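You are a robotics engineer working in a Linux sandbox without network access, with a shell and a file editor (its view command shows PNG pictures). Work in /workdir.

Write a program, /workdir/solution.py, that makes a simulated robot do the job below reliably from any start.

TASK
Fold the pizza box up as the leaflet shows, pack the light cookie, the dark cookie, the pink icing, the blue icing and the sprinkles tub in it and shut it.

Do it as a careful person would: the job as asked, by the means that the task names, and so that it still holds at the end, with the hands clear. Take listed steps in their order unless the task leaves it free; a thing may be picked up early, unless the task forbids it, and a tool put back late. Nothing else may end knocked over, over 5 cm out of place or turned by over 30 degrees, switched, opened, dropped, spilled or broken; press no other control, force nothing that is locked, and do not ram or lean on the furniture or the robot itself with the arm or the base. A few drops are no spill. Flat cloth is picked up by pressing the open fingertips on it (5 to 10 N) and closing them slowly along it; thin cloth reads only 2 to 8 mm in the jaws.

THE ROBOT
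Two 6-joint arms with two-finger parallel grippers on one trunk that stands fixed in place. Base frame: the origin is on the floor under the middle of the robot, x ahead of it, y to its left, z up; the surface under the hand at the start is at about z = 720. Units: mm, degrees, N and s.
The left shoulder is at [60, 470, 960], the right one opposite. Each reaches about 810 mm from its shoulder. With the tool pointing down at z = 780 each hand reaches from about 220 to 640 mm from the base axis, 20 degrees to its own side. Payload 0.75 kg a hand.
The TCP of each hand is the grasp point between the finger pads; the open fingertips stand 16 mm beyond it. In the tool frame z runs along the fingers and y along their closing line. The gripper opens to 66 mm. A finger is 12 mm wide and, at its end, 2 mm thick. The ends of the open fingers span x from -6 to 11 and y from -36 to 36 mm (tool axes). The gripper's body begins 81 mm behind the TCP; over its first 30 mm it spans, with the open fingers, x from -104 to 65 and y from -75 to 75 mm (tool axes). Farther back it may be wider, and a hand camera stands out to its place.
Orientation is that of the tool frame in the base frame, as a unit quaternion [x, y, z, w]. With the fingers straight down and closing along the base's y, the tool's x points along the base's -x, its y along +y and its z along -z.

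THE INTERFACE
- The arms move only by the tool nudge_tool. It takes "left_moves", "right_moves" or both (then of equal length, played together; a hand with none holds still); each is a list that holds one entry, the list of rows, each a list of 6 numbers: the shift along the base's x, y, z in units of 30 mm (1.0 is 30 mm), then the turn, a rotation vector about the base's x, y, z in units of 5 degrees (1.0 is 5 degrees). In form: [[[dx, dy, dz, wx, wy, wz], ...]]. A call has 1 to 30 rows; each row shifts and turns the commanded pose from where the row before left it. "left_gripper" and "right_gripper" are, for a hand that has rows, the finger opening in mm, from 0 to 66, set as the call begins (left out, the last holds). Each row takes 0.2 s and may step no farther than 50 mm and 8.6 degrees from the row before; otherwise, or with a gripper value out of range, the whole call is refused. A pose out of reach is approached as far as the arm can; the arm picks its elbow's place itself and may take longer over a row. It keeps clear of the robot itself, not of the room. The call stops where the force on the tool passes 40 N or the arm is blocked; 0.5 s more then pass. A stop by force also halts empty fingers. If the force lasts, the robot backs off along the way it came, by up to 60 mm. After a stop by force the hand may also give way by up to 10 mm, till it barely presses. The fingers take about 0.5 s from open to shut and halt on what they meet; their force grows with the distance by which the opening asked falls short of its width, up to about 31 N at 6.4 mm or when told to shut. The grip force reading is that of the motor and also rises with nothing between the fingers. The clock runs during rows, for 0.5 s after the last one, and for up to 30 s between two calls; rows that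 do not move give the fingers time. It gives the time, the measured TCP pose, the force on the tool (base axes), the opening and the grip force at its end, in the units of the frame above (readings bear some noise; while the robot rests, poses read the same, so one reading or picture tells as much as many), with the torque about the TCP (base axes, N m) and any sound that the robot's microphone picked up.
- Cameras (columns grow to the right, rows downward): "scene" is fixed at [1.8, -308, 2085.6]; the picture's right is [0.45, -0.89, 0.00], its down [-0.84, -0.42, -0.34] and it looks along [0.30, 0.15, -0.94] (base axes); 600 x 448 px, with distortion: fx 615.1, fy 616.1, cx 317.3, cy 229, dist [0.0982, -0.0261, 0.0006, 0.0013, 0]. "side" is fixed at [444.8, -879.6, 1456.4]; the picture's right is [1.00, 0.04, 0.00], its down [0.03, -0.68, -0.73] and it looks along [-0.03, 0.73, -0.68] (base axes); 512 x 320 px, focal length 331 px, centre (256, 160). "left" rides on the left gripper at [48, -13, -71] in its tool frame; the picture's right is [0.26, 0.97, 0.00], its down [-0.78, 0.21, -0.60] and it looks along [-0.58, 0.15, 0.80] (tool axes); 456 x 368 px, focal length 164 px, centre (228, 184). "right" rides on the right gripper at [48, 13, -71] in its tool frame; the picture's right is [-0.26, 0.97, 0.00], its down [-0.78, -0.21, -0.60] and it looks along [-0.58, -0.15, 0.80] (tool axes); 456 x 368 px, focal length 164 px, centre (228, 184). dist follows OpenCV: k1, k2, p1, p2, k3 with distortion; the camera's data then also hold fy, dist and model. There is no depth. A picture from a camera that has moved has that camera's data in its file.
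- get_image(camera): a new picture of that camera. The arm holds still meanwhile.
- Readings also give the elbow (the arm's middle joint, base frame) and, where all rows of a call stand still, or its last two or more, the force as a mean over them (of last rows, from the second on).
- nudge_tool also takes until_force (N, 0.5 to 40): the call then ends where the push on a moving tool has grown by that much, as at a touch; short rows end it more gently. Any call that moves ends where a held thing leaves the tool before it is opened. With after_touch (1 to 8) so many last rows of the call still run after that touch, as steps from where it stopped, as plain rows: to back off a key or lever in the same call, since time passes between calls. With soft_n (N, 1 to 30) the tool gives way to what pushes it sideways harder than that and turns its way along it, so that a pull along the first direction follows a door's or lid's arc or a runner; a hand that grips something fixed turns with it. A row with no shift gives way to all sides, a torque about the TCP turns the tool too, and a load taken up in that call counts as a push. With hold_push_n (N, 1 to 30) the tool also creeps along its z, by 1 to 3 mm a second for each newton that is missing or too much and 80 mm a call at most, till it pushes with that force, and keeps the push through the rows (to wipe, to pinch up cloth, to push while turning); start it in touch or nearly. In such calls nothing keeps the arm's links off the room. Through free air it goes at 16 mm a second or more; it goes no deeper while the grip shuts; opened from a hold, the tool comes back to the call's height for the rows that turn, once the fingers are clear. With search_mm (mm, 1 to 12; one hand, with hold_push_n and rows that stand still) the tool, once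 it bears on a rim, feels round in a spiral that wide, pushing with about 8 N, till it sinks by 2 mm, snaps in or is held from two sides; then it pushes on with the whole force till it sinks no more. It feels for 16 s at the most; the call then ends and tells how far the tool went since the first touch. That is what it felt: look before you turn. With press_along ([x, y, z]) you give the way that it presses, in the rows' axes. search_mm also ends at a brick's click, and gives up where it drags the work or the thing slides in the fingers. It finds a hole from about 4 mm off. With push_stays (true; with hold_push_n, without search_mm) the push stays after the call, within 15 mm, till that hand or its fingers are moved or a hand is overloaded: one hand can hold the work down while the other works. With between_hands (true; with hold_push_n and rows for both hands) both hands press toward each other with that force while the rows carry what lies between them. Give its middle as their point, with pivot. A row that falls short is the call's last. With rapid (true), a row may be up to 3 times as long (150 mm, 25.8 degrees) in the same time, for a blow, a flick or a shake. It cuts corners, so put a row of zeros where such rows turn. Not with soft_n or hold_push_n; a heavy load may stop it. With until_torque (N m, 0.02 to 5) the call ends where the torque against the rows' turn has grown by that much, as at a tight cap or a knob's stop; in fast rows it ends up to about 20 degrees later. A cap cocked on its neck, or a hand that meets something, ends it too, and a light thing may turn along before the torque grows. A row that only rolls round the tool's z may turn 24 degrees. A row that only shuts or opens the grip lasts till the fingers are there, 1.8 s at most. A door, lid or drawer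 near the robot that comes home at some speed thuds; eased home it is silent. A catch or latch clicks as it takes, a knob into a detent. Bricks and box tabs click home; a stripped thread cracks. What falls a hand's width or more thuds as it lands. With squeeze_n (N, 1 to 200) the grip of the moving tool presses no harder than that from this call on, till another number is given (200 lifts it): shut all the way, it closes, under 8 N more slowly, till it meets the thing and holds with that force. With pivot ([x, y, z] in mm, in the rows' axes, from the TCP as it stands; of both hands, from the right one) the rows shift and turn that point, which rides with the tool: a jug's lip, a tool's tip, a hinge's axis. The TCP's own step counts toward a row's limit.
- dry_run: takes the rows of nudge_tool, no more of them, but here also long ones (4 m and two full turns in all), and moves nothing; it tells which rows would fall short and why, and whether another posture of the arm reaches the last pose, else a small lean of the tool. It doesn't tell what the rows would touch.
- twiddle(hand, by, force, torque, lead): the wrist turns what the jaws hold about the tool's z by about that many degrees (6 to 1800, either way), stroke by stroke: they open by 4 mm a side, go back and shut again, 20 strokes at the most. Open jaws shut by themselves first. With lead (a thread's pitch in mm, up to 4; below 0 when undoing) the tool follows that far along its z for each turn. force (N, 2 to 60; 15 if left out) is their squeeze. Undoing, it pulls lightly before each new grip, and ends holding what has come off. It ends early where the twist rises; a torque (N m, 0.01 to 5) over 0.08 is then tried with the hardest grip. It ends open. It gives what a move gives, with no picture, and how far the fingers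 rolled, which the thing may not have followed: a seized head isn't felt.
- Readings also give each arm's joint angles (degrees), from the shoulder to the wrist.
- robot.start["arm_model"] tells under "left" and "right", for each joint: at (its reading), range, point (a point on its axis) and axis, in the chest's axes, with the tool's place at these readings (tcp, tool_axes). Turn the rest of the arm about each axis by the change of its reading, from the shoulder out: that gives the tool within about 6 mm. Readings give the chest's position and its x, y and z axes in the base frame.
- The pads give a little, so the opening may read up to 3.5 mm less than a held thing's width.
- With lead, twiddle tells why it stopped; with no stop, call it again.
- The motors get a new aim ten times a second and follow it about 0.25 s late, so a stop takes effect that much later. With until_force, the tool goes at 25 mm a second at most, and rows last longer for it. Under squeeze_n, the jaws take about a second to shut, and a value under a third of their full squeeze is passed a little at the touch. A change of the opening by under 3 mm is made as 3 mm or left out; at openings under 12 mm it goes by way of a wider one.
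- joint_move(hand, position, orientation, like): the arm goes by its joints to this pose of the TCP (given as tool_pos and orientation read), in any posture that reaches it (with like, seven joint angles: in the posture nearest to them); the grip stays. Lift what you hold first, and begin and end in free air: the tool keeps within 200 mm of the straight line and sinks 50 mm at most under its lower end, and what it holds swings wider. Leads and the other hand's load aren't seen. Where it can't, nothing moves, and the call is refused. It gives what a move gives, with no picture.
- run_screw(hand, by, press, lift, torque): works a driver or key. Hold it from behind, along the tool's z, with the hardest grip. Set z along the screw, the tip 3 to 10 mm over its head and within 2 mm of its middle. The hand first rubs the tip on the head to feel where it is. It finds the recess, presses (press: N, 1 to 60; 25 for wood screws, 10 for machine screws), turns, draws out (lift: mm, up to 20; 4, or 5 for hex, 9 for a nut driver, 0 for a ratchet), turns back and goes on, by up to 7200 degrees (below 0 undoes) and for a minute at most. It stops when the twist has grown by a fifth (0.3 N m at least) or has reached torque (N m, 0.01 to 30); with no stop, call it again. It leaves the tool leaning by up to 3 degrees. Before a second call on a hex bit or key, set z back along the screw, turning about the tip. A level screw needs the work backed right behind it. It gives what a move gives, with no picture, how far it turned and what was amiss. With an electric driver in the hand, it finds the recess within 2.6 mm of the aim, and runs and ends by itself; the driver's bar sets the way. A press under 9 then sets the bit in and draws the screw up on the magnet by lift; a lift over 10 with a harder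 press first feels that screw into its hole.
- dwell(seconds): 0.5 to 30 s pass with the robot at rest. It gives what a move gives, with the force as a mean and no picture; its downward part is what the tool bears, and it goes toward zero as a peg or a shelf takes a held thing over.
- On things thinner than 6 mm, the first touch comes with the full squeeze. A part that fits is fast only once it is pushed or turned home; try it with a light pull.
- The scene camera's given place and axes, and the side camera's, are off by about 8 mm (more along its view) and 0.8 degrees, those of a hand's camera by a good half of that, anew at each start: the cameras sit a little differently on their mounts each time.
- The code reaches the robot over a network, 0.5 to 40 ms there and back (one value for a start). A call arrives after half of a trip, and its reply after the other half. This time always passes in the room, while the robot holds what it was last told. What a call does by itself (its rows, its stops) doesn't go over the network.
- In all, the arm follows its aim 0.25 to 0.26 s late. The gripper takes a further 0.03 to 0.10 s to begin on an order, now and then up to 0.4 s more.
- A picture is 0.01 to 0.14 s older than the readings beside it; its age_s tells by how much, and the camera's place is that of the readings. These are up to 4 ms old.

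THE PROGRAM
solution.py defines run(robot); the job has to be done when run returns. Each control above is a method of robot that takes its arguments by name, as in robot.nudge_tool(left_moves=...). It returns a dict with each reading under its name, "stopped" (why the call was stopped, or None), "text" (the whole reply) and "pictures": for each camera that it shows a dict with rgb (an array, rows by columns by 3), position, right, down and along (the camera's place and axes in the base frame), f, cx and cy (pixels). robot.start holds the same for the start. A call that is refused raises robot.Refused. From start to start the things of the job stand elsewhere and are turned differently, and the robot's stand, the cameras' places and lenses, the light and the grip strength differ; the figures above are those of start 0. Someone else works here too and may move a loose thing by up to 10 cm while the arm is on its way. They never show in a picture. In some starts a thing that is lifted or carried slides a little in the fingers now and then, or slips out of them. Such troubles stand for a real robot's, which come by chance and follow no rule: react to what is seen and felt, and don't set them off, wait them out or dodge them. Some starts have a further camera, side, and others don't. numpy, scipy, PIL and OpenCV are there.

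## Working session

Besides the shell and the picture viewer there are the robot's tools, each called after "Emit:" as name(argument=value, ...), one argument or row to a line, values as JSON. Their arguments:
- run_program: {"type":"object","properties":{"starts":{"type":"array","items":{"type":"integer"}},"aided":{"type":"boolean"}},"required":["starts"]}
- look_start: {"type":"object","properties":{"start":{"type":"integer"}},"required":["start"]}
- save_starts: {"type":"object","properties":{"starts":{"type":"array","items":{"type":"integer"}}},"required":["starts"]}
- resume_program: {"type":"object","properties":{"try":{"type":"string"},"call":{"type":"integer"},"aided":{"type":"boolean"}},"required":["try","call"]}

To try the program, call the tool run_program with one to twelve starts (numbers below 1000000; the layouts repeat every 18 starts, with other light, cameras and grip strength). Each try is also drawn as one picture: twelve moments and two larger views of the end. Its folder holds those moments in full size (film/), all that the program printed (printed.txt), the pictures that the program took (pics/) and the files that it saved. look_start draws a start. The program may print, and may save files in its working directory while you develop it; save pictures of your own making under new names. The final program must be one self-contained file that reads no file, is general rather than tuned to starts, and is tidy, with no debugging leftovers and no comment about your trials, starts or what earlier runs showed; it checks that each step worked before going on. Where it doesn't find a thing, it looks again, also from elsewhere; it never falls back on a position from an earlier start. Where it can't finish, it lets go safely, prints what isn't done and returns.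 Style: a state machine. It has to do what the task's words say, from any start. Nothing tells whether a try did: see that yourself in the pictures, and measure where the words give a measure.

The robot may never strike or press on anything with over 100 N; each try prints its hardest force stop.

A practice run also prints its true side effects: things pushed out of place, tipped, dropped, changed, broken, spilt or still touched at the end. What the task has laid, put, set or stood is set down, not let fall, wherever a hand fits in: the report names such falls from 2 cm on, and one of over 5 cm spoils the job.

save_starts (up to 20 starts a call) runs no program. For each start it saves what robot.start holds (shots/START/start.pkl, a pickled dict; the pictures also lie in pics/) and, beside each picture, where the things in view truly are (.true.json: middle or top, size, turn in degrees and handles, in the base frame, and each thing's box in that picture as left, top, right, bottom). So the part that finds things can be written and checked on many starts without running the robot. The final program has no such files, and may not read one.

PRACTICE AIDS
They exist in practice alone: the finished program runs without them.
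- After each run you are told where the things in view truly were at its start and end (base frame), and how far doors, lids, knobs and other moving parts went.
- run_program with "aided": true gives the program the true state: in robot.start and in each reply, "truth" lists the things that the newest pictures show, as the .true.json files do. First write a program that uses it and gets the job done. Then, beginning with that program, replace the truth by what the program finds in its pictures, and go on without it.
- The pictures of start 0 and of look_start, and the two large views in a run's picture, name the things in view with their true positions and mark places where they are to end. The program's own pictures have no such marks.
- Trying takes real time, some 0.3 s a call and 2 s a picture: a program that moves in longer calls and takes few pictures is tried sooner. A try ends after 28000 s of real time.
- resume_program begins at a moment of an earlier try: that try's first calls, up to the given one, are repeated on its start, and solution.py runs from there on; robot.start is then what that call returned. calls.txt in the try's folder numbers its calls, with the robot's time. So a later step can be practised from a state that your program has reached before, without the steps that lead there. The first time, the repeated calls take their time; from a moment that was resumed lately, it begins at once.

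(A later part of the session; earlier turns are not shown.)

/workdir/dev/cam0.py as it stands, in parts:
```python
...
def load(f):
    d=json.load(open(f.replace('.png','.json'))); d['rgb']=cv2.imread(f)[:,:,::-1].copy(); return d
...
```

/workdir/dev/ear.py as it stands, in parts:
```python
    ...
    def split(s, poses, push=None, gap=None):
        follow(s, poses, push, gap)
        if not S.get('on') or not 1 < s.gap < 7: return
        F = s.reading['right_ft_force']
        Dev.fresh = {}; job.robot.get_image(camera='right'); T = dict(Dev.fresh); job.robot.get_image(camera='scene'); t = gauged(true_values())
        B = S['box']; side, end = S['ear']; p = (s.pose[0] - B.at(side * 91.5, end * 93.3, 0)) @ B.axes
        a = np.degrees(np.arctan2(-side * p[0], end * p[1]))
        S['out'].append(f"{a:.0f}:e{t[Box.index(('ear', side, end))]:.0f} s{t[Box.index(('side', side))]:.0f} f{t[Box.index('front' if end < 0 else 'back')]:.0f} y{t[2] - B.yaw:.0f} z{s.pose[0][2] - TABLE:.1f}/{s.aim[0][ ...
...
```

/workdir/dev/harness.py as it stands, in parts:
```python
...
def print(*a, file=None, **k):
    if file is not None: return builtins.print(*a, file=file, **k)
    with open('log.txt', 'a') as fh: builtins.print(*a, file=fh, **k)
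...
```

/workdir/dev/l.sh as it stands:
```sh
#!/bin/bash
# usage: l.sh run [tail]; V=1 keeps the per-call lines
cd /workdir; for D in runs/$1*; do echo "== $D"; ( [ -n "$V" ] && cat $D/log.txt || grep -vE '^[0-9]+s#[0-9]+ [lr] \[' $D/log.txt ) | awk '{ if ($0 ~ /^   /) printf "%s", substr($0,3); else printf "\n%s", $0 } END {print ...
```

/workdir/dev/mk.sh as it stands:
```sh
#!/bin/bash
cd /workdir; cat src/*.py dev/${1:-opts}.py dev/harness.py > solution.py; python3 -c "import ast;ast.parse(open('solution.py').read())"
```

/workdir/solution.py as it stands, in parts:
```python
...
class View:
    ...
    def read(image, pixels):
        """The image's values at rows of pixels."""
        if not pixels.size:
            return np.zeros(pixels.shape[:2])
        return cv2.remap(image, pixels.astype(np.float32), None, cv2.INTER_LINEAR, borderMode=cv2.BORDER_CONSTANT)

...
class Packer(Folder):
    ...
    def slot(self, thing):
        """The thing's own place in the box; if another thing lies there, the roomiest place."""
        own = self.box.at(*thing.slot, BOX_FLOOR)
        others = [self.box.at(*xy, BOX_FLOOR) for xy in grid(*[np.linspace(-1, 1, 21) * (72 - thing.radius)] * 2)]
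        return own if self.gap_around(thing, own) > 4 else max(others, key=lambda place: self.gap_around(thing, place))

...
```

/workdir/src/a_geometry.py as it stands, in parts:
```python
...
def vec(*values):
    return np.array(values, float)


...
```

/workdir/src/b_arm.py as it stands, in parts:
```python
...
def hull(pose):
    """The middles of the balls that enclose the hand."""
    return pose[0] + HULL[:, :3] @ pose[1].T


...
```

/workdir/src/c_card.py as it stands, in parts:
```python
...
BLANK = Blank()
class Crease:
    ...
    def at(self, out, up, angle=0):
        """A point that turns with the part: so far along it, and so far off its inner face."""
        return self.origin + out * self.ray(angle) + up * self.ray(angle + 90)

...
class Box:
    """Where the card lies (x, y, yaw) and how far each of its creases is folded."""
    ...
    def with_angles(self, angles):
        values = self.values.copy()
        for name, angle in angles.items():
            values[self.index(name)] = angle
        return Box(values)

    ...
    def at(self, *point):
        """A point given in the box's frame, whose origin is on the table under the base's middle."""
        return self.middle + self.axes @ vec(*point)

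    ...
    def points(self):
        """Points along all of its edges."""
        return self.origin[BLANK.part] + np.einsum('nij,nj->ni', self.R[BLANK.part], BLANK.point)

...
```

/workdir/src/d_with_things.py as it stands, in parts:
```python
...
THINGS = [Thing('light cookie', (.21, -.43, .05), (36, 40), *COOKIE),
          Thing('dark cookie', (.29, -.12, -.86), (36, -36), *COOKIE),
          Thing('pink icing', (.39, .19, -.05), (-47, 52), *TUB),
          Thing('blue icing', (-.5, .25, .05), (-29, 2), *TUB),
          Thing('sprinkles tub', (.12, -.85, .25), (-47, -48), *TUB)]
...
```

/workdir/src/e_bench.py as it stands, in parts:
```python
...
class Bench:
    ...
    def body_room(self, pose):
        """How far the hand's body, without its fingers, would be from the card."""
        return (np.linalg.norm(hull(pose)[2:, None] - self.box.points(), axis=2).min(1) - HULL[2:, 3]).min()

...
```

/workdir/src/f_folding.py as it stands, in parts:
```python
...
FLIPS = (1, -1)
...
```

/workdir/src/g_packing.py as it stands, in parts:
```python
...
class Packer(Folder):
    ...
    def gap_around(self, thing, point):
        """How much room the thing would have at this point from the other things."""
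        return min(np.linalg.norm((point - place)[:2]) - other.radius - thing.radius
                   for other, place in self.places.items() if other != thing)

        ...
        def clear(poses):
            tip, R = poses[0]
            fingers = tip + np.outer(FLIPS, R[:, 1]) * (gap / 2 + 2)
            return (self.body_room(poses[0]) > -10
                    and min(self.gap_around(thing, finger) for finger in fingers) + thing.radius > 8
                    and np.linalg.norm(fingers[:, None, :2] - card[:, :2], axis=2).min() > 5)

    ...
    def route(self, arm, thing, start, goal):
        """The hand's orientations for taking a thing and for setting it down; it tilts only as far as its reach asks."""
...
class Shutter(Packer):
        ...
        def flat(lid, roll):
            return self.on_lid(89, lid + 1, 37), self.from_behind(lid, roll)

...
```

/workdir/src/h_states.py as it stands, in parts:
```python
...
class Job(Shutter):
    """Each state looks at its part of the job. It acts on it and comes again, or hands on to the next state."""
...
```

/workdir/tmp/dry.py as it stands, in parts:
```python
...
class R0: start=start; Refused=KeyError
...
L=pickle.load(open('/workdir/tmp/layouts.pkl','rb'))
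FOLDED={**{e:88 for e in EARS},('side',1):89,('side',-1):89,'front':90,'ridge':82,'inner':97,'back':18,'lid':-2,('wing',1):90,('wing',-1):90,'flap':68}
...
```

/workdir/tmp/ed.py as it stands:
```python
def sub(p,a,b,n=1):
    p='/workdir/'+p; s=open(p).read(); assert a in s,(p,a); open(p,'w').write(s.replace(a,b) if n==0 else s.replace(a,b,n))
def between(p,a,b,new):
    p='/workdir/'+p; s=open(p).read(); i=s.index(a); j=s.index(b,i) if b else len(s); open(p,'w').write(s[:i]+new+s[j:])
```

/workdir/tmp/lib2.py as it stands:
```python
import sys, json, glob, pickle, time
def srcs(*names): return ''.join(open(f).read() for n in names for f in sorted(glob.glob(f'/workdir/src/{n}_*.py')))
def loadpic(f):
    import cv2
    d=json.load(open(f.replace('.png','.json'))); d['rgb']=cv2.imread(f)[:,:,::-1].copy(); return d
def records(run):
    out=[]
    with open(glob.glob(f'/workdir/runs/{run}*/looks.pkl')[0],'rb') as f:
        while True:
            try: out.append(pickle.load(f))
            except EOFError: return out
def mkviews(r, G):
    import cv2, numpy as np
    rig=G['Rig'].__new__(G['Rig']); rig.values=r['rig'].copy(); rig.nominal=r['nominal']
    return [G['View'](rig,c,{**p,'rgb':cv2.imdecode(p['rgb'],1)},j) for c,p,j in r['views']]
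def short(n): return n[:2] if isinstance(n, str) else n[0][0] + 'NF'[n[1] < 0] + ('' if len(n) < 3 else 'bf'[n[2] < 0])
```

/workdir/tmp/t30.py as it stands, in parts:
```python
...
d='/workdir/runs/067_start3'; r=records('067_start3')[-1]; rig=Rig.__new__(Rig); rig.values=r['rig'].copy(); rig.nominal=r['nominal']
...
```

```bash
cd /workdir && cat src/e_bench.py
```

```text
# ---------------------------------------------------------------------------------------- looking and getting about

PARKED = {'left': (vec(350, 330, 985), DOWN), 'right': (vec(400, -680, 950), DOWN)}


def gazing(target, R, distance):
    """The pose from which the hand's camera sees a target, clear of the fingers, at this distance."""
    return target - R @ (vec(44, 0, -87) + distance * unit(vec(-.15, 0, 1))), R


class Bench:
    """The two arms, the cameras and what is known of the card."""

    def __init__(self, robot):
        self.robot, self.rig = robot, Rig(robot.start)
        self.left, self.right = (Arm(robot, hand, self.rig.values[Rig.FAULT[hand]]) for hand in ('left', 'right'))
        self.box = Box.flat(400, -250, 180)
        self.stale, self.unsure, self.outcomes, self.trust = False, [], [{}], 99
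        self.troubles, self.tray = 0, None

    def view(self, camera):
        arm = {'left': self.left, 'right': self.right}.get(camera)
        if arm:
            arm.grip(66, rows=1)
        return View(self.rig, camera, self.robot.get_image(camera=camera)['pictures'][camera], arm and arm.joints)

    def room(self, pose):
        """How far the hand would be from the card and from whatever is low on the table."""
        balls = hull(pose)
        to_card = np.linalg.norm(balls[:, None] - self.box.points(), axis=2).min(1)
        return (np.minimum(to_card, balls[:, 2] - TABLE - 25) - HULL[:, 3]).min()

    def body_room(self, pose):
        """How far the hand's body, without its fingers, would be from the card."""
        return (np.linalg.norm(hull(pose)[2:, None] - self.box.points(), axis=2).min(1) - HULL[2:, 3]).min()

    def travel(self, arm, pose):
        """Takes an empty hand to a pose in free air, over the top of the card."""
        here = arm.aim
        needed = min(20, self.room(here) - 3, self.room(pose) - 3)
        for rise, fall in sorted(grid(*[np.arange(0, 161, 40)] * 2), key=sum):
            start, end = shifted(here, rise * Z), shifted(pose, fall * Z)
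            if min(arm.margin(start) + 99 * (rise == 0), arm.margin(end)) < -3:
                continue
            way = np.linspace(arm.joints_at(start) if rise else arm.q, arm.joints_at(end), 16)
            if min(self.room(arm.pose_at(q)) for q in way) > needed:
                break
        else:
            raise Trouble(f'the {arm.hand} hand finds no free way')
        if rise:
            arm.line(start, step=45)
        try:
            arm.jump(end)
        except self.robot.Refused:
            for q in way[3::4]:
                arm.jump(arm.pose_at(q))
        if fall:
            arm.line(pose, step=45)

    def park(self, arm):
        self.travel(arm, PARKED[arm.hand])

    def stations(self, arm, count):
        """A short tour of widely different postures from which the hand's camera sees the flat blank."""
        poses = []
        for y, distance, heading, tilt, way in grid((-130, 60, 250), (200, 290), np.arange(0, 360, 45), (0, 25, 45),
                                                    np.arange(0, 360, 60)):
            pose = gazing(self.box.at(0, y, 0), turn(tilt * vec(*cos_sin(way), 0)) @ turn(heading * Z) @ DOWN, distance)
            if arm.margin(pose) > 10 and self.room(pose) > 40 and (hull(pose)[:, 0] + HULL[:, 3]).max() < 600:
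                poses.append(pose)
        q = np.array([arm.joints_at(pose) for pose in poses]) * vec(3, 2, 2, 1, 2, .7)
        chosen = [np.linalg.norm(q - q.mean(0), axis=1).argmin()]
        while len(chosen) < count:
            chosen.append(np.linalg.norm(q[:, None] - q[chosen], axis=2).min(1).argmax())
        tour = [chosen.pop(0)]
        while chosen:
            tour.append(chosen.pop(np.linalg.norm(q[chosen] - q[tour[-1]], axis=1).argmin()))
        return [poses[k] for k in tour]

    def feel_fingers(self):
        """Finds the right hand's true length by touching the blank."""
        arm, heights = self.right, []
        arm.grip(0)
        for y in (-40, 120):
            def plan(x, heading):
                return [(self.box.at(x, y, z), turn(heading * Z) @ DOWN) for z in (70, 12, -2)]
            _, (above, near, under) = arm.easiest(plan, grid((0, 60, -60), (0, 45, -45)))
            self.travel(arm, above)
            arm.line(near)
            arm.line(under, step=5)
            heights.append(arm.pose[0][2] - TABLE - 2 * HALF_THICKNESS)
            arm.line(above)
        arm.longer += np.mean(heights)
        self.stale = True

    def look(self):
        """Finds the card anew; where creases have been worked on, the right hand's camera looks from two ends."""
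        arm, views = self.right, []
        lid_work = any(BLANK.carries[BLANK.names.index('back'), BLANK.names.index(name)] for name in self.unsure)
        x = 50 * np.mean([name[1] for name in self.unsure if isinstance(name, tuple)] or [0])
        y = 170 if lid_work and self.box.slope < 70 else 0
        for tilt in ((30, -30), (15, -38), (38, -15))[self.troubles % 3] if self.unsure else ():
            def plan(lean, heading):
                R = turn(tilt * self.box.axes[:, 0]) @ turn((self.box.yaw + 180 + heading) * Z) @ turn(lean * Y) @ DOWN
                return [gazing(self.box.at(x, y, 25 + y / 4), R, 270)]
            self.travel(arm, arm.easiest(plan, grid((0, -15, 15), (0, 25, -25)), enough=10)[1][0])
            views.append(self.view('right'))
        self.park(arm)
        views.insert(0, self.view('scene'))
        guesses = np.unique([self.box.with_angles(angles).values for angles in [{}] + self.outcomes * bool(self.unsure)], axis=0)
        box = max((track(Box(guess), views, self.unsure, self.trust) for guess in guesses), key=lambda box: support(box, views))
        if agreement(box, views) < .5:
            self.unsure = BLANK.names[1:]
            raise Trouble('the card is not to be seen as expected')
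        self.box, self.stale, self.unsure = box, False, []

    def expect(self, *outcomes):
        """Notes how an action on some creases should leave them, and how else it may turn out."""
        self.box, self.outcomes = self.box.with_angles(outcomes[0]), list(outcomes)
        self.doubt(99)

    def doubt(self, trust=6):
        """Has the next look go into the creases that were last worked on, with this much trust in their outcome."""
        self.unsure = [name for name in BLANK.names if name in self.outcomes[0] or name in self.unsure]
        self.stale, self.trust = True, trust

    def strayed(self):
        """How far the scene shows the card from where it is taken to be, in x, y and yaw."""
        return (track(self.box, [self.view('scene')]).values - self.box.values)[:3]

    def approach(self, arm, pose, gap):
        """Goes to the pose from which an action begins, and makes sure that the card has not been moved."""
        arm.grip(gap, rows=1)
        self.travel(arm, pose)
        self.stale = True
        if np.linalg.norm(self.strayed() * (1, 1, 2)) > 5:
            raise Trouble('the card has been moved')

    def pin(self):
        """The left hand holds the box down by the ridge of its front wall."""
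        def plan(pitch, roll, x, heading):
            pointing = self.box.axes @ turn(heading * Z) @ vec(0, *cos_sin(-pitch))
            on = self.box.at(x, -92, 50), tool_axes(np.cross(pointing, Z), pointing) @ turn(roll * Z)
            return [shifted(on, 45 * Z), on]

        arm = self.left
        _, (above, on) = arm.easiest(plan, grid((52, 45), (0, 90, -90), (0, 30, 60), (10, -10, 30, -30)))
        self.approach(arm, above, 0)
        arm.line(on, step=15)
        arm.press(-10 * Z)

    def unpin(self):
        self.left.shift(45 * Z, push=0 * Z)
        self.park(self.left)
```

```bash
cd /workdir && cat src/a_geometry.py src/c_card.py
```

```text
"""Fold a pizza box from its flat blank, pack five things from the tray into it and shut it.

The robot first calibrates its arms and cameras on the flat blank. From then on a hinged model of
the card is fitted to the pictures after every action, and a state machine picks the next action
from what it sees. Units are mm, degrees, N and s.
"""
from collections import Counter, namedtuple
from contextlib import suppress

import cv2
import numpy as np
from scipy.spatial.transform import Rotation


# ---------------------------------------------------------------------------------------- geometry

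X, Y, Z = np.eye(3)
TABLE = 720.
DOWN = np.diag([-1., 1., -1.])


class Trouble(Exception):
    """An action went otherwise than planned."""


class Unreachable(Trouble):
    """An action can't be done with the work where it lies."""


class Slipped(Trouble):
    """What the fingers held has left them."""


def vec(*values):
    return np.array(values, float)


def unit(v):
    return v / np.linalg.norm(v, axis=-1, keepdims=True)


def cos_sin(angle):
    return np.cos(np.radians(angle)), np.sin(np.radians(angle))


def turn(v):
    """The rotation matrix of a rotation vector."""
    return cv2.Rodrigues(np.radians(v))[0]


def turn_of(R):
    """The rotation vector of a rotation matrix."""
    return np.degrees(Rotation.from_matrix(R).as_rotvec())


def tool_axes(closing, pointing):
    """The orientation of a hand whose fingers point and close along these directions."""
    z = unit(pointing)
    y = unit(closing - z * (closing @ z))
    return np.c_[np.cross(y, z), y, z]


def slide(direction):
    """The twist of a shift by one millimetre."""
    return np.r_[direction, 0, 0, 0]


def spin(axis, point):
    """The twist of a turn by one degree about an axis through a point."""
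    return np.radians(np.r_[np.cross(point, axis), axis])


def freedoms(R, point):
    """The six twists along and about the axes of a frame."""
    return [slide(axis) for axis in R.T] + [spin(axis, point) for axis in R.T]


# ---------------------------------------------------------------------------------------- the card

NEAR, FAR = 1, -1       # the box's two sides, along its x axis
BACK, FRONT = 1, -1     # its two ends, along its y axis
HALF_THICKNESS = 1.5
WALL, LID = 48.2, 182.3
HALF_WIDTH = 91.5
EARS = [('ear', side, end) for end in (FRONT, BACK) for side in (NEAR, FAR)]
CHAINS = ['front', 'ridge', 'inner'], ['back', 'lid']


def blank_parts():
    """name: (parent, point on the crease, direction away from the parent, outline) on the flat blank."""
    def whole(*half):
        return list(half) + [(-x, y) for x, y in half[::-1]]

    def handed(side, *outline):
        return [(side * x, y) for x, y in outline][::side]

    parts = {
        'base': (None, (0, 0), (0, 0), whole((91.5, -96.5), (91.5, 96.5))),
        'front': ('base', (0, -96.5), (0, -1), whole((91.5, -144.7), (91.5, -96.5))),
        'ridge': ('front', (0, -144.7), (0, -1), whole((88, -151.3), (91.5, -144.7))),
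        'inner': ('ridge', (0, -151.3), (0, -1),
                  whole((33, -199), (33, -202), (66, -202), (66, -199), (86, -199), (88, -151.3))),
        'back': ('base', (0, 96.5), (0, 1), whole((91.5, 96.5), (91.5, 144.7))),
        'lid': ('back', (0, 144.7), (0, 1), whole((86.6, 144.7), (86.6, 327))),
        'flap': ('lid', (0, 327), (0, 1), whole((80, 327), (68, 368))),
    }
    for side in (NEAR, FAR):
        parts['side', side] = ('base', (side * 91.5, 0), (side, 0),
                               handed(side, (91.5, -93.3), (139.5, -93.3), (139.5, 93.3), (91.5, 93.3)))
        parts['ear', side, FRONT] = (('side', side), (0, -93.3), (0, -1),
                                     handed(side, (94.5, -93.3), (94.5, -155), (126, -155), (137, -137), (137, -93.3)))
        parts['ear', side, BACK] = (('side', side), (0, 93.3), (0, 1),
                                    handed(side, (137, 93.3), (137, 131), (126, 149), (94.5, 149), (94.5, 93.3)))
        parts['wing', side] = ('lid', (side * 86.6, 0), (side, 0),
                               handed(side, (86.6, 149), (100, 158), (113, 173), (125, 195), (125, 306), (86.6, 320)))
    return parts


class Blank:
    """The flat blank: its parts, a map of them, and points along their cut edges and creases."""
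    CORNER = vec(-150, -215)

    def __init__(self):
        parts = blank_parts()
        self.names = list(parts)
        self.parent = [self.names.index(p[0] or 'base') for p in parts.values()]
        self.crease = np.array([(*p[1], 0) for p in parts.values()], float)
        self.axis = np.cross([(*p[2], 0) for p in parts.values()], Z)
        self.carries = np.eye(len(parts), dtype=bool)
        for k in range(len(parts) - 1, 0, -1):
            self.carries[self.parent[k]] |= self.carries[k]
        self.map = np.full((600, 300), -1, np.int16)
        for k, (*_, outline) in enumerate(parts.values()):
            cv2.fillPoly(self.map, [np.round(outline - self.CORNER).astype(np.int32)], k)
        marks = []
        for k, (*_, outline) in enumerate(parts.values()):
            for a, b in zip(np.array(outline), np.roll(outline, -1, 0)):
                length, along = np.linalg.norm(b - a), unit(b - a)
                out = vec(along[1], -along[0])
                for s in np.linspace(3, length - 3, int(length / 5.5)) if length > 11 else ():
                    beside = self.part_at(a + s * along + 1.8 * out)
                    in_slit = abs(a[0]) == abs(b[0]) == 94.5
                    if not in_slit and (beside < 0 or (k and beside == self.parent[k])):
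                        marks.append((*(a + s * along), 0, *along, 0, k, beside >= 0))
        marks = np.array(marks)
        self.point, self.along = marks[:, :3], marks[:, 3:6]
        self.part, self.fold = marks[:, 6].astype(int), marks[:, 7] > 0

    def part_at(self, points):
        cell = np.clip(np.round(points - self.CORNER), 0, (299, 599)).astype(int)
        return self.map[cell[..., 1], cell[..., 0]]


BLANK = Blank()


class Crease:
    """A crease: a point on it, the way its part points when flat, and the way that it folds."""

    def __init__(self, origin, out, up):
        self.origin, self.out, self.up, self.axis = origin, out, up, np.cross(out, up)

    def ray(self, angle):
        cos, sin = cos_sin(angle)
        return cos * self.out + sin * self.up

    def at(self, out, up, angle=0):
        """A point that turns with the part: so far along it, and so far off its inner face."""
        return self.origin + out * self.ray(angle) + up * self.ray(angle + 90)

    def hand(self, tip, lean, tilt=0, flip=1):
        """A pose closing across the crease: leaning about it, tilted along it, and either way round."""
        return tip, turn(tilt * self.ray(lean)) @ tool_axes(flip * self.ray(lean), -self.ray(lean + 90))


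class Box:
    """Where the card lies (x, y, yaw) and how far each of its creases is folded."""

    def __init__(self, values):
        self.values = np.array(values, float)
        self.middle, self.yaw = vec(*self.values[:2], TABLE), self.values[2]
        self.axes = turn(self.yaw * Z)
        R, origin = [self.axes], [self.middle + HALF_THICKNESS * Z]
        for parent, crease, axis, angle in zip(BLANK.parent[1:], BLANK.crease[1:], BLANK.axis[1:], self.values[3:]):
            R.append(R[parent] @ turn(angle * axis))
            origin.append(origin[parent] + (R[parent] - R[-1]) @ crease)
        self.R, self.origin = np.array(R), np.array(origin)

    @property
    def slope(self):
        """How steeply the back wall and the lid rise together."""
        return self['back'] + self['lid'] * LID / (LID + WALL)

    @property
    def can_rest(self):
        """Whether the card could stay like this: only what is locked in keeps a tight fold."""
        fold = self['ridge'] + self['inner']
        return (fold > 150 if self['front'] > 72 else fold < 122) and (self['lid'] > 72) == (self['back'] > 72)

    @staticmethod
    def flat(x, y, yaw):
        return Box(np.r_[x, y, yaw, np.zeros(len(BLANK.names) - 1)])

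    @staticmethod
    def index(name):
        return BLANK.names.index(name) + 2

    def __getitem__(self, name):
        return self.values[self.index(name)]

    def with_angles(self, angles):
        values = self.values.copy()
        for name, angle in angles.items():
            values[self.index(name)] = angle
        return Box(values)

    def sloped(self, slope):
        return self.with_angles({'back': slope, 'lid': 0})

    def placed(self, x, y, yaw):
        return Box(np.r_[x, y, yaw, self.values[3:]])

    def at(self, *point):
        """A point given in the box's frame, whose origin is on the table under the base's middle."""
        return self.middle + self.axes @ vec(*point)

    def crease(self, name, along=0):
        """A part's crease, with its origin at this place along it (as on the flat blank)."""
        k = BLANK.names.index(name)
        R, origin = self.R[BLANK.parent[k]], self.origin[BLANK.parent[k]]
        return Crease(origin + R @ (BLANK.crease[k] + along * abs(BLANK.axis[k])), R @ np.cross(Z, BLANK.axis[k]), R[:, 2])

    def points(self):
        """Points along all of its edges."""
        return self.origin[BLANK.part] + np.einsum('nij,nj->ni', self.R[BLANK.part], BLANK.point)

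    def twists(self):
        """How the card moves with each of the values."""
        creases = [spin(R @ axis, origin + R @ crease)
                   for R, origin, axis, crease in zip(self.R, self.origin, BLANK.axis, BLANK.crease)]
        return np.array([slide(X), slide(Y), spin(Z, self.middle)] + creases[1:])

    def slots_behind(self, points, eye):
        """Which of the points the eye sees against the dark slots in the base."""
        floor = points + (points - eye) * (points[:, 2:] - self.origin[0, 2]) / np.maximum(eye[2] - points[:, 2:], 1)
        x, y, _ = ((floor - self.middle) @ self.axes).T
        return (abs(abs(x) - 49.5) < 19) & (abs(y + 89.5) < 4.5)

    def hides(self, points, eye):
        """Which of the points some part of the card hides from the eye."""
        near = (points[None] - self.origin[:, None]) @ self.R
        far = (eye - self.origin)[:, None] @ self.R
        crosses = (near[..., 2] * far[..., 2] < 0) & (abs(near[..., 2]) > 2)
        share = near[..., 2:] / np.where(crosses[..., None], near[..., 2:] - far[..., 2:], 1)
        hit = BLANK.part_at((near + share * (far - near))[..., :2])
        return (crosses & (hit == np.arange(len(self.R))[:, None])).any(0)
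```

```bash
cd /workdir && cat tmp/dry.py; cat tmp/ed.py
```

```text
"""Kinematic dry run: no physics, the card does what is expected."""
from lib2 import *
exec(''.join(open(f).read() for f in sorted(glob.glob('/workdir/src/*.py'))))
np.set_printoptions(suppress=True,precision=0,linewidth=200)
start=pickle.load(open('/workdir/shots/13/start.pkl','rb'))
class R0: start=start; Refused=KeyError
ST=dict(m=99,low=99,calls=0,x=0); W={}
def track_(s):
    ST['m']=min(ST['m'],s.margin(s.aim)); ST['low']=min(ST['low'],(hull(s.aim)[2:,2]-HULL[2:,3]).min()-TABLE); ST['x']=max(ST['x'],(hull(s.aim)[:,0]+HULL[:,3]).max())
Arm.joints=property(lambda s:s.__dict__.get('q',np.delete(start[s.hand+'_joint angles'],2)*JOINT_SIGN[s.hand]))
Arm.gap=property(lambda s:s.__dict__.get('g',66))
def send(s,rows,gap=None,squeeze=200):
    ST['calls']+=1; s.clicks+=1
    if gap is not None: s.g={4:52.,6:40.}.get(squeeze) or (gap+8 if squeeze==12 and gap else s.g if gap==0 and 20<s.gap<43 and s.gap!=30 and s.gap!=34 and s.gap!=40 else {0:2.}.get(gap,gap))
def jump(s,pose): s.q=s.solve(pose); s.command=links(s.hand,s.feed())[0]; ST['calls']+=1; track_(s)
_rows=Arm.rows
def rows(s): track_(s); return _rows(s)
Arm.send=send; Arm.jump=jump; Arm.hold=lambda s,t:None; Arm.rows=rows
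Bench.view=lambda s,c:None; agreement=lambda *a:1.; support=lambda b,v:-abs(b.values-W['job'].box.values).sum()
Job.things_show=lambda s:False
find_thing=lambda v,t,m,h,floor=4:vec(*W[t.name][:2],TABLE+floor); find_tray=lambda v:W['tray']
_tr=Job.transfer
def tr(s,arm,thing,goal,a,b):
    _tr(s,arm,thing,goal,a,b); W[thing.name]=goal; ST['note']=f"{arm.hand[0].upper()}{'' if s.in_box(goal,0) else goal[:2]} t{np.degrees(np.arccos(-a[2,2])):.0f}"
Job.transfer=tr
def track(b,*a):
    return b.with_angles({'back':17}) if b['back']==20 else b
L=pickle.load(open('/workdir/tmp/layouts.pkl','rb'))
FOLDED={**{e:88 for e in EARS},('side',1):89,('side',-1):89,'front':90,'ridge':82,'inner':97,'back':18,'lid':-2,('wing',1):90,('wing',-1):90,'flap':68}
def dry(st,place=None,state='sides',angles={},loud=True,fault=0):
    T=L[st]; W.update({t.name:np.array(T[t.name]['centre']) for t in THINGS}); b=T['pizza box']
    c=np.mean([W[t.name][:2] for t in THINGS],0); yaw=T['pink icing']['yaw']; u=turn(yaw*Z)[:2,:2]; c=c+u@vec(0,8.7)
    W['tray']=np.array([c+u@vec(85*i,135*j) for i,j in((1,1),(1,-1),(-1,-1),(-1,1))],np.float32)
    J=W['job']=Job(R0); J.rig.values[:24]=fault; J.tray=W['tray']; J.box=Box.flat(*(place or (*b['centre'][:2],b['yaw']%360))).with_angles(angles); J.state=state
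    for a in (J.left,J.right): a.jump(PARKED[a.hand])
    for n in 'move_blank move_box lift_side stand_side fold_ear tip_over raise_front roll_front lock_front level_ridge fold_wing fold_flap pack shut_lid press_lid'.split():
        def g(*a,_f=getattr(J,n),_n=n):
            ST.update(m=99,low=99,x=0,note='')
            try: out=_f(*a)
            except Trouble as e: ST.setdefault('bad',Counter())[_n,type(e).__name__[0],str(a[0])[:16] if a else '']+=1; raise
            if loud: print(f"{_n[:6]}{ST['note'] or [int(x) for x in (a[0][:2] if 'move' in _n else a)]} m{ST['m']:.0f}"+f" z{ST['low']:.0f} x{ST['x']:.0f}"*(loud>1),end='; ')
            return out
        setattr(J,n,g)
    ST['calls']=0; t0=time.time(); print(st,round(W['tray'][:,1].min()),end=' '); J.run(); print('->',J.state,ST['calls'],dict(ST.pop('bad',{})))
if __name__=='__main__':
    if len(sys.argv)==1: dry(15,loud=2)
    elif sys.argv[1]=='pack':
        for st in L: dry(st,(402,-215,187),'packing',FOLDED)
    elif sys.argv[1]=='mc':
        rng=np.random.default_rng(int(sys.argv[2]))
        for st in list(L)*2: dry(st,loud=False,fault=rng.normal(size=24)*Rig.DOUBT[:24]*.9)
    else:
        for st in L: dry(st,loud=False)
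def sub(p,a,b,n=1):
    p='/workdir/'+p; s=open(p).read(); assert a in s,(p,a); open(p,'w').write(s.replace(a,b) if n==0 else s.replace(a,b,n))
def between(p,a,b,new):
    p='/workdir/'+p; s=open(p).read(); i=s.index(a); j=s.index(b,i) if b else len(s); open(p,'w').write(s[:i]+new+s[j:])
```

```bash
cd /workdir/tmp && time python3 dry.py pack > pack_before.txt; cat > e1.py <<'EOF'
from ed import *
between('src/g_packing.py','''        def clear(poses):
            tip, R = poses[0]''','''        card = self.box.points()
        (heading,)''','''        def clear(poses):
            tip, R = poses[0]
            ends, back = tip + np.outer(FLIPS, R[:, 1]) * (gap / 2 + 2), np.arange(0, 61, 10)
            apart = (ends[:, None] - np.outer(back, R[:, 2]))[:, :, None] - card
            apart[..., 2] = np.maximum(apart[..., 2], 0)
            return (self.body_room(poses[0]) > -10
                    and min(self.gap_around(thing, end) for end in ends) + thing.radius > 8
                    and (np.linalg.norm(apart, axis=3).min(2) > 5 + back / 5).all())

''')
EOF
python3 e1.py; time python3 dry.py pack > pack_after.txt; sed 's/move_b/MV/g; s/pack//g; s/; shut_l.*->/ ->/' pack_before.txt | cut -c1-230; echo;  sed 's/move_b/MV/g; s/pack//g; s/; shut_l.*->/ ->/' pack_after.txt | cut -c1-230
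```

```text
0 70 MV[365, -41] m12; L t26 m12; L t0 m12; L t35 m8; L t26 m14; L t14 m14; MV[370, -150] m12 -> done 126 {}
1 82 MV[365, -30] m10; L t26 m14; L t0 m14; L t35 m9; L t14 m9; L t14 m15; MV[370, -150] m10 -> done 126 {}
2 -35 MV[390, -260] m21; R t26 m9; R t14 m16; R t35 m6; R t26 m13; R t35 m0; MV[370, -150] m19 -> done 126 {}
3 8 MV[390, -260] m21; L[325. -10.] t26 m12; R t0 m14; L[325. -10.] t14 m15; R t0 m14; R t35 m4; L[325.   5.] t0 m14; R t14 m19; R t35 m5; MV[370, -150] m19 -> done 168 {}
4 1 MV[390, -260] m21; R t26 m5; R t14 m11; R t35 m4; R t26 m13; R t35 m3; MV[370, -150] m19 -> done 126 {}
5 -41 MV[390, -260] m21; L[325. -10.] t0 m11; R t0 m14; R t35 m11; L[325.   5.] t14 m17; R t0 m12; R t35 m7; L[325.   5.] t35 m9; R t0 m12; MV[370, -152] m20 -> done 168 {}
6 -58 MV[390, -260] m21; L[325. -85.] t35 m5; R t0 m18; L[325. -85.] t26 m13; R t0 m23; R t35 m10; R t35 m3; R t26 m14; MV[370, -169] m21 -> done 156 {}
7 -30 MV[390, -260] m21; R t26 m9; R t14 m16; R t35 m6; R t26 m13; R t35 m2; MV[370, -150] m19 -> done 126 {}
8 71 MV[365, -40] m12; L t26 m13; L t0 m12; L t35 m7; L t26 m14; L t14 m14; MV[370, -150] m12 -> done 126 {}
9 20 MV[390, -260] m21; R t26 m4; R t14 m11; R t35 m2; R t26 m11; L[325. -25.] t14 m17; R t0 m17; MV[370, -150] m19 -> done 140 {}
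10 49 MV[365, -62] m15; L t26 m9; L t14 m16; L t35 m4; L t26 m11; L t14 m10; MV[370, -150] m15 -> done 126 {}
11 -30 MV[390, -260] m21; R t26 m11; R t0 m13; R t35 m10; R t14 m13; R t35 m9; MV[370, -150] m19 -> done 126 {}
12 -2 MV[390, -260] m21; L[325. -10.] t0 m11; R t0 m14; R t35 m10; L[325.   5.] t14 m21; R t0 m12; R t35 m4; L[325.   5.] t26 m11; R t0 m12; MV[370, -150] m19 -> done 168 {}
13 125 MV[365, -30] m10; L t26 m14; L t0 m14; L t35 m7; L t14 m9; L t14 m15; MV[370, -150] m10 -> done 126 {}
14 -57 MV[390, -260] m21; R t35 m7; R t14 m11; R t35 m2; R t26 m12; R t35 m2; MV[370, -168] m21 -> done 126 {}
15 -106 MV[390, -260] m21; R t14 m11; R t0 m16; R t26 m11; R t14 m16; R t26 m9; MV[370, -217] m26 -> done 126 {}
16 12 MV[390, -260] m21; R t35 m4; R t14 m11; R t35 m2; R t26 m12; R t35 m1; MV[370, -150] m19 -> done 126 {}
17 44 MV[365, -66] m8; L t26 m8; L t14 m16; L t35 m3; L t26 m10; L t14 m10; MV[370, -150] m8 -> done 126 {}

0 70 MV[365, -41] m12; L t26 m10; L t0 m12; L t35 m8; L t26 m14; L t14 m14; MV[370, -150] m12 -> done 126 {}
1 82 MV[365, -30] m10; L t26 m12; L t0 m14; L t35 m9; L t14 m9; L t14 m15; MV[370, -150] m10 -> done 126 {}
2 -35 MV[390, -260] m21; R t26 m9; R t14 m16; R t35 m6; R t26 m13; R t35 m0; MV[370, -150] m19 -> done 126 {}
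3 8 MV[390, -260] m21; L[325. -10.] t26 m12; R t0 m14; L[325. -10.] t14 m15; R t0 m14; R t35 m4; L[325.   5.] t0 m14; R t14 m19; R t35 m5; MV[370, -150] m19 -> done 168 {}
4 1 MV[390, -260] m21; R t26 m5; R t14 m11; R t35 m4; R t26 m13; R t35 m3; MV[370, -150] m19 -> done 126 {}
5 -41 MV[390, -260] m21; L[325. -10.] t0 m11; R t0 m14; R t35 m11; L[325.   5.] t14 m17; R t0 m12; R t35 m7; L[325.   5.] t35 m9; R t0 m12; MV[370, -152] m20 -> done 168 {}
6 -58 MV[390, -260] m21; L[325. -85.] t35 m5; R t0 m18; L[325. -85.] t26 m13; R t0 m23; R t35 m10; R t35 m3; R t26 m14; MV[370, -169] m21 -> done 156 {}
7 -30 MV[390, -260] m21; R t26 m9; R t14 m16; R t35 m6; R t26 m13; R t35 m2; MV[370, -150] m19 -> done 126 {}
8 71 MV[365, -40] m12; L t26 m13; L t0 m12; L t35 m7; L t26 m14; L t14 m14; MV[370, -150] m12 -> done 126 {}
9 20 MV[390, -260] m21; R t26 m4; R t14 m11; R t35 m2; R t26 m11; L[325. -25.] t14 m17; R t0 m17; MV[370, -150] m19 -> done 140 {}
10 49 MV[365, -62] m15; L t26 m9; L t14 m16; L t35 m4; L t26 m11; L t14 m10; MV[370, -150] m15 -> done 126 {}
11 -30 MV[390, -260] m21; R t26 m11; R t0 m13; R t26 m8; R t14 m13; R t35 m9; MV[370, -150] m19 -> done 126 {}
12 -2 MV[390, -260] m21; L[325. -10.] t0 m11; R t0 m14; R t35 m10; L[325.   5.] t14 m21; R t0 m12; R t35 m4; L[325.   5.] t26 m11; R t0 m12; MV[370, -150] m19 -> done 168 {}
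13 125 MV[365, -30] m10; L t26 m12; L t0 m14; L t35 m7; L t14 m9; L t14 m15; MV[370, -150] m10 -> done 126 {}
14 -57 MV[390, -260] m21; R t26 m2; R t14 m11; R t35 m2; R t26 m12; R t35 m2; MV[370, -168] m21 -> done 126 {}
15 -106 MV[390, -260] m21; R t14 m11; R t0 m16; R t26 m11; R t14 m16; R t26 m9; MV[370, -217] m26 -> done 126 {}
16 12 MV[390, -260] m21; R t35 m4; R t14 m11; R t35 m2; R t26 m12; R t35 m1; MV[370, -150] m19 -> done 126 {}
17 44 MV[365, -66] m8; L t26 m4; L t14 m16; L t35 m3; L t26 m10; L t14 m10; MV[370, -150] m8 -> done 126 {}
real	0m24.950s
user	0m24.802s
sys	0m0.096s

real	0m22.617s
user	0m22.718s
sys	0m0.057s
```

```bash
cd /workdir/tmp && cat > t50.py <<'EOF'
from dry import *
import dry as D
T=L[12]
J=Job(R0); J.box=Box.flat(394,-261,183).with_angles(FOLDED)
J.tray=np.array([[380,0],[560,0],[560,200],[380,200]],np.float32)
J.places={t:vec(*T[t.name]['centre'][:2],724) for t in THINGS}
J.places[THINGS[0]]=J.box.at(34,37,3)
th=THINGS[1]; goal=J.box.at(36,-36,3)
a,b=J.route(J.right,th,J.places[th],goal)
np.set_printoptions(precision=2)
print((J.box.axes.T@a).round(2)); print((J.box.axes.T@b).round(2))
pose=(goal+5*Z,b)
print('body_room',J.body_room(pose)); print(((hull(pose)-J.box.middle)@J.box.axes).round())
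card=J.box.points()
for f in (1,-1):
  for s in range(0,100,10):
    p=pose[0]+f*b[:,1]*29-s*b[:,2]; d=np.linalg.norm(card-p,axis=1); print(f,s,((p-J.box.middle)@J.box.axes).round(),d.min().round(),BLANK.names[BLANK.part[d.argmin()]])
EOF
python3 t50.py; grep -n "^71[0-9]" ../runs/085*/calls.txt | cut -c1-250 | head -12; ls ../runs/085*/film | head -20
```

```text
[[ 0.25  0.95 -0.18]
 [ 0.78 -0.31 -0.55]
 [-0.57  0.   -0.82]]
[[-0.17  0.98  0.12]
 [ 0.8   0.21 -0.56]
 [-0.57  0.   -0.82]]
body_room 15.159766662784001
[[ 68. -29.   8.]
 [  4. -43.   8.]
 [ 93.  35.  97.]
 [-44.   6.  97.]
 [ 39. -49. 153.]
 [ 15.  62.  61.]
 [ 19.  43. 130.]
 [ 11.  82. 187.]]
1 0 [ 64. -30.   8.] 28.0 ('side', 1)
1 10 [ 63. -24.  16.] 32.0 ('side', 1)
1 20 [ 62. -19.  24.] 37.0 ('side', 1)
1 30 [ 61. -13.  33.] 36.0 ('side', 1)
1 40 [60. -8. 41.] 34.0 ('side', 1)
1 50 [58. -2. 49.] 34.0 ('side', 1)
1 60 [57.  4. 57.] 36.0 ('side', 1)
1 70 [56.  9. 65.] 40.0 ('side', 1)
1 80 [55. 15. 74.] 45.0 ('side', 1)
1 90 [54. 21. 82.] 50.0 ('side', 1)
-1 0 [  8. -42.   8.] 47.0 inner
-1 10 [  6. -36.  16.] 54.0 inner
-1 20 [  5. -31.  24.] 62.0 inner
-1 30 [  4. -25.  33.] 67.0 inner
-1 40 [  3. -20.  41.] 71.0 inner
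-1 50 [  2. -14.  49.] 76.0 inner
-1 60 [ 0. -8. 57.] 82.0 inner
-1 70 [-1. -3. 65.] 88.0 inner
-1 80 [-2.  3. 74.] 94.0 ('side', -1)
-1 90 [-3.  8. 82.] 95.0 ('side', -1)
710:710 1128.0 s nudge_tool
711:711 1129.5 s nudge_tool
712:712 1135.0 s nudge_tool
713:713 1135.8 s nudge_tool
714:714 1136.5 s nudge_tool
715:715 1137.2 s nudge_tool
716:716 1139.1 s nudge_tool
717:717 1140.4 s nudge_tool
718:718 1142.4 s nudge_tool
719:719 1145.1 s joint_move
00_0s.png
01_73s.png
02_232s.png
03_470s.png
04_812s.png
05_1015s.png
06_1109s.png
07_1186s.png
08_1225s.png
09_1265s.png
10_1317s.png
11_1350s.png
```

```bash
cd /workdir && ls runs/085*/pics | grep png | sed -n 14,34p; cat tmp/pics.py
```

```text
727_scene.png
730_scene.png
732_right.png
748_scene.png
749_scene.png
752_scene.png
757_right.png
776_scene.png
777_scene.png
780_scene.png
785_left.png
791_left.png
796_left.png
812_scene.png
813_scene.png
816_scene.png
821_right.png
840_scene.png
841_scene.png
844_scene.png
849_right.png
import cv2,glob,numpy as np,os,sys
def pics(run,lo,hi,cam=None):
    fs=sorted(glob.glob(f'/workdir/runs/{run}/pics/*.png'),key=lambda f:int(os.path.basename(f).split('_')[0]))
    return [f for f in fs if lo<=int(os.path.basename(f).split('_')[0])<=hi and (cam is None or cam in f)]
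def sheet(fs,cols=2,out='/workdir/tmp/v.png'):
    ims=[cv2.resize(cv2.imread(f),(456,368)) for f in fs]
    while len(ims)%cols: ims.append(ims[0]*0)
    cv2.imwrite(out,np.vstack([np.hstack(ims[k:k+cols]) for k in range(0,len(ims),cols)]))
```

```bash
cd /workdir && ls runs/085*/pics | grep png | sed -n 1,16p | tr '\n' ' '; cd tmp; python3 -c "
from pics import *
import cv2,numpy as np
fs=['/workdir/runs/085_start12/pics/%s.png'%n for n in ('727_scene','730_scene','748_scene')]
ims=[cv2.resize(cv2.imread(f)[60:340,150:480],None,fx=1.5,fy=1.5) for f in fs]
cv2.imwrite('v.png',np.hstack(ims))"
```

```text
674_scene.png 675_scene.png 678_scene.png 680_left.png 686_left.png 690_left.png 707_scene.png 708_scene.png 711_scene.png 715_right.png 721_right.png 724_right.png 726_scene.png 727_scene.png 730_scene.png 732_right.png 
```

View /workdir/tmp/v.png

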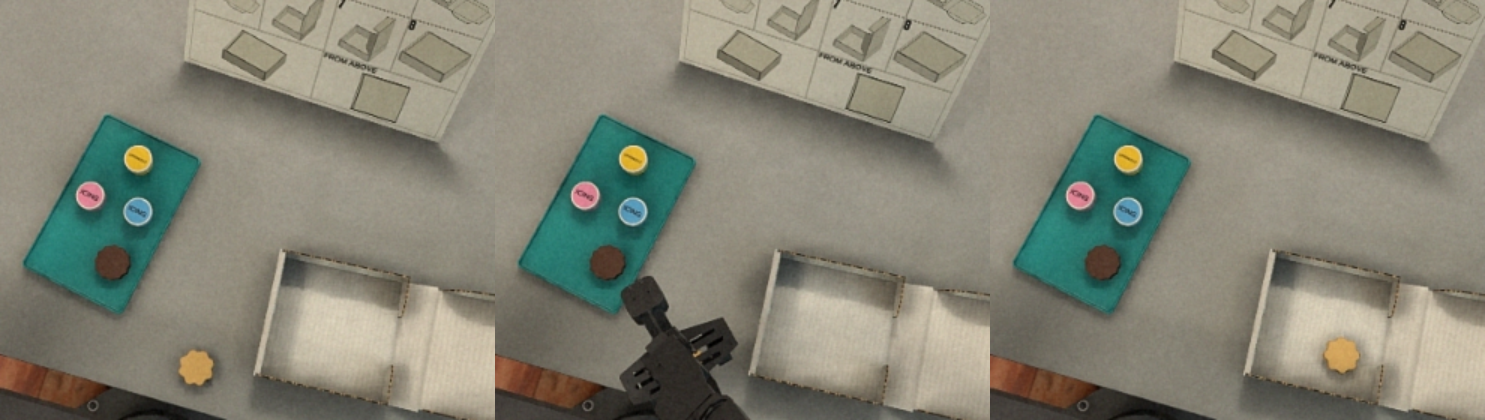

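```bash
cd /workdir/tmp; python3 -c "
import cv2,numpy as np
fs=['/workdir/runs/085_start12/pics/%s.png'%n for n in ('749_scene','752_scene','776_scene')]
ims=[cv2.resize(cv2.imread(f)[130:410,200:560],None,fx=1.4,fy=1.4) for f in fs]
cv2.imwrite('v.png',np.hstack(ims))"
```

```text
(no output)
```

View /workdir/tmp/v.png

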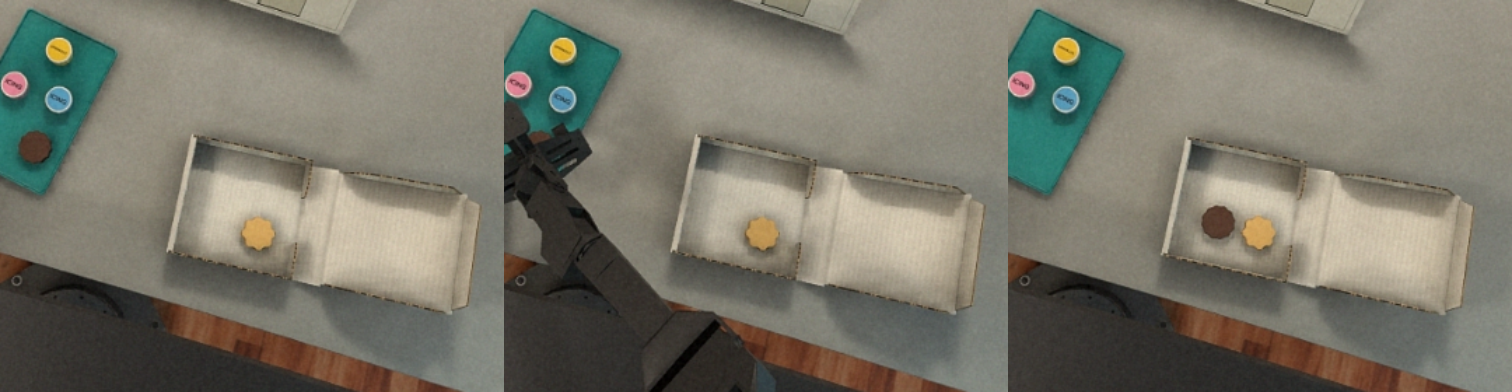

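```bash
cd /workdir/tmp && cat > t51.py <<'EOF'
from dry import *
S=[]
with open(glob.glob('/workdir/runs/085*/state.pkl')[0],'rb') as f:
    while True:
        try: S.append(pickle.load(f))
        except Exception: break
print([s['dev'][2] for s in S])
s=[s for s in S if s['dev'][2]>=715][0]; s0=[s for s in S if s['dev'][2]>=690][0]
exec(open(glob.glob('/workdir/runs/085*/solution.py')[0]).read().split('# ======================================================================== DEV')[0])
J=Job(R0); J.rig.values[:]=s['rig'][0]; J.box=Box(s['box']); J.tray=s['job']['tray']; J.right.longer=s['arms']['right']['longer']
N={t.name:t for t in THINGS}; J.places={N[n]:p for n,p in s['job']['named'][0].items()}
print(J.box.values[:3], J.places[THINGS[1]])
th=THINGS[1]; goal=J.slot(th)
a,b=J.route(J.right,th,J.places[th],goal)
np.set_printoptions(precision=2)
print((J.box.axes.T@a).round(2)); print((J.box.axes.T@b).round(2))
pose=(goal+9*Z,b)
print('body_room',J.body_room(pose)); print(((hull(pose)-J.box.middle)@J.box.axes).round())
EOF
python3 t51.py
```

```text
[617, 650, 663, 691, 719, 755, 783, 816, 861, 892, 895]
[ 393. -260.  183.] [397.  81. 724.]
[[ 0.61  0.67 -0.43]
 [ 0.54 -0.75 -0.38]
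 [-0.57  0.   -0.82]]
[[ 0.68 -0.55 -0.48]
 [-0.45 -0.84  0.31]
 [-0.57  0.   -0.82]]
body_room -0.12971110458430957
[[  18.  -64.   12.]
 [  54.   -8.   12.]
 [  46. -126.  101.]
 [ 123.   -9.  101.]
 [  25.  -29.  157.]
 [ 119.  -91.   65.]
 [ 103.  -80.  134.]
 [ 137. -102.  191.]]
```

```bash
cd /workdir/tmp && python3 -c "
from ed import *
sub('src/g_packing.py','self.body_room(poses[0]) > -10','self.body_room(poses[0]) > 8')"; python3 dry.py pack > pack_after.txt; sed 's/move_b/MV/g; s/pack//g; s/; shut_l.*->/ ->/' pack_after.txt | cut -c1-230
```

```text
0 70 MV[365, -41] m12; L t14 m6; L t0 m12; L t35 m8; L t26 m12; L t14 m14; MV[370, -150] m12 -> done 126 {}
1 82 MV[365, -30] m10; L t14 m4; L t0 m14; L t35 m9; L t14 m9; L t14 m15; MV[370, -150] m10 -> done 126 {}
2 -35 MV[390, -260] m21; R t26 m9; R t14 m16; R t35 m6; R t26 m13; R t35 m0; MV[370, -150] m19 -> done 126 {}
3 8 MV[390, -260] m21; L[325. -10.] t26 m12; R t0 m14; L[325. -10.] t14 m15; R t0 m14; R t35 m4; L[325.   5.] t0 m14; R t14 m19; R t35 m5; MV[370, -150] m19 -> done 168 {}
4 1 MV[390, -260] m21; R t26 m5; R t14 m11; R t35 m4; R t26 m13; R t35 m3; MV[370, -150] m19 -> done 126 {}
5 -41 MV[390, -260] m21; L[325. -10.] t0 m11; R t0 m14; R t35 m11; L[325.   5.] t14 m17; R t0 m12; R t26 m2; L[325.   5.] t35 m9; R t0 m12; MV[370, -152] m20 -> done 168 {}
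6 -58 MV[390, -260] m21; L[325. -85.] t35 m5; R t0 m18; L[325. -85.] t26 m13; R t0 m23; R t35 m10; R t35 m3; R t26 m14; MV[370, -169] m21 -> done 156 {}
7 -30 MV[390, -260] m21; R t26 m9; R t14 m16; R t35 m6; R t26 m12; R t35 m2; MV[370, -150] m19 -> done 126 {}
8 71 MV[365, -40] m12; L t26 m13; L t0 m12; L t35 m7; L t26 m12; L t14 m14; MV[370, -150] m12 -> done 126 {}
9 20 MV[390, -260] m21; R t26 m4; R t14 m11; R t35 m2; R t26 m11; L[325. -25.] t14 m17; R t0 m17; MV[370, -150] m19 -> done 140 {}
10 49 MV[365, -62] m15; L t26 m9; L t14 m16; L t35 m4; L t26 m8; L t14 m10; MV[370, -150] m15 -> done 126 {}
11 -30 MV[390, -260] m21; R t26 m11; R t0 m13; R t26 m8; R t14 m13; R t35 m9; MV[370, -150] m19 -> done 126 {}
12 -2 MV[390, -260] m21; L[325. -10.] t0 m11; R t0 m14; R t35 m10; L[325.   5.] t14 m21; R t0 m12; R t35 m1; L[325.   5.] t26 m11; R t0 m12; MV[370, -150] m19 -> done 168 {}
13 125 MV[365, -30] m10; L t35 m6; L t0 m14; L t35 m7; L t14 m9; L t14 m15; MV[370, -150] m10 -> done 126 {}
14 -57 MV[390, -260] m21; R t26 m2; R t14 m11; R t35 m2; R t26 m12; R t35 m2; MV[370, -168] m21 -> done 126 {}
15 -106 MV[390, -260] m21; R t14 m11; R t0 m16; R t26 m11; R t14 m16; R t26 m9; MV[370, -217] m26 -> done 126 {}
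16 12 MV[390, -260] m21; R t35 m4; R t14 m11; R t35 m2; R t26 m12; R t35 m1; MV[370, -150] m19 -> done 126 {}
17 44 MV[365, -66] m8; L[520. -10.] t35 m5; L t26 m1; L t14 m15; L t35 m3; L t26 m7; L t14 m10; MV[370, -150] m8 -> done 140 {}
```

```bash
cd /workdir && dev/mk.sh && cat dev/s.sh
```

```text
#!/bin/bash
# compact one-line-per-run summary
cd /workdir; dev/l.sh $1 400 | grep -vE '^#[0-9]+ (move_b|tip_over|level_r|survey)|^$' | sed -E 's/ things.*//; s/ took tilt/ t/; s/ off \[[^]]*\] z [0-9.]+//; s/ \[[0-9. -]*72[03]\]//; s/^#[0-9]+ //; s/transfer //; s/ gap / g/; s/ (cookie|icing|tub)//; s/ ba=[0-9]+\([-+0-9]*\) li=-[0-9]\([-+0-9]*\)//' | tr '\n' ';' | sed 's/== /\n== /g'; echo
```

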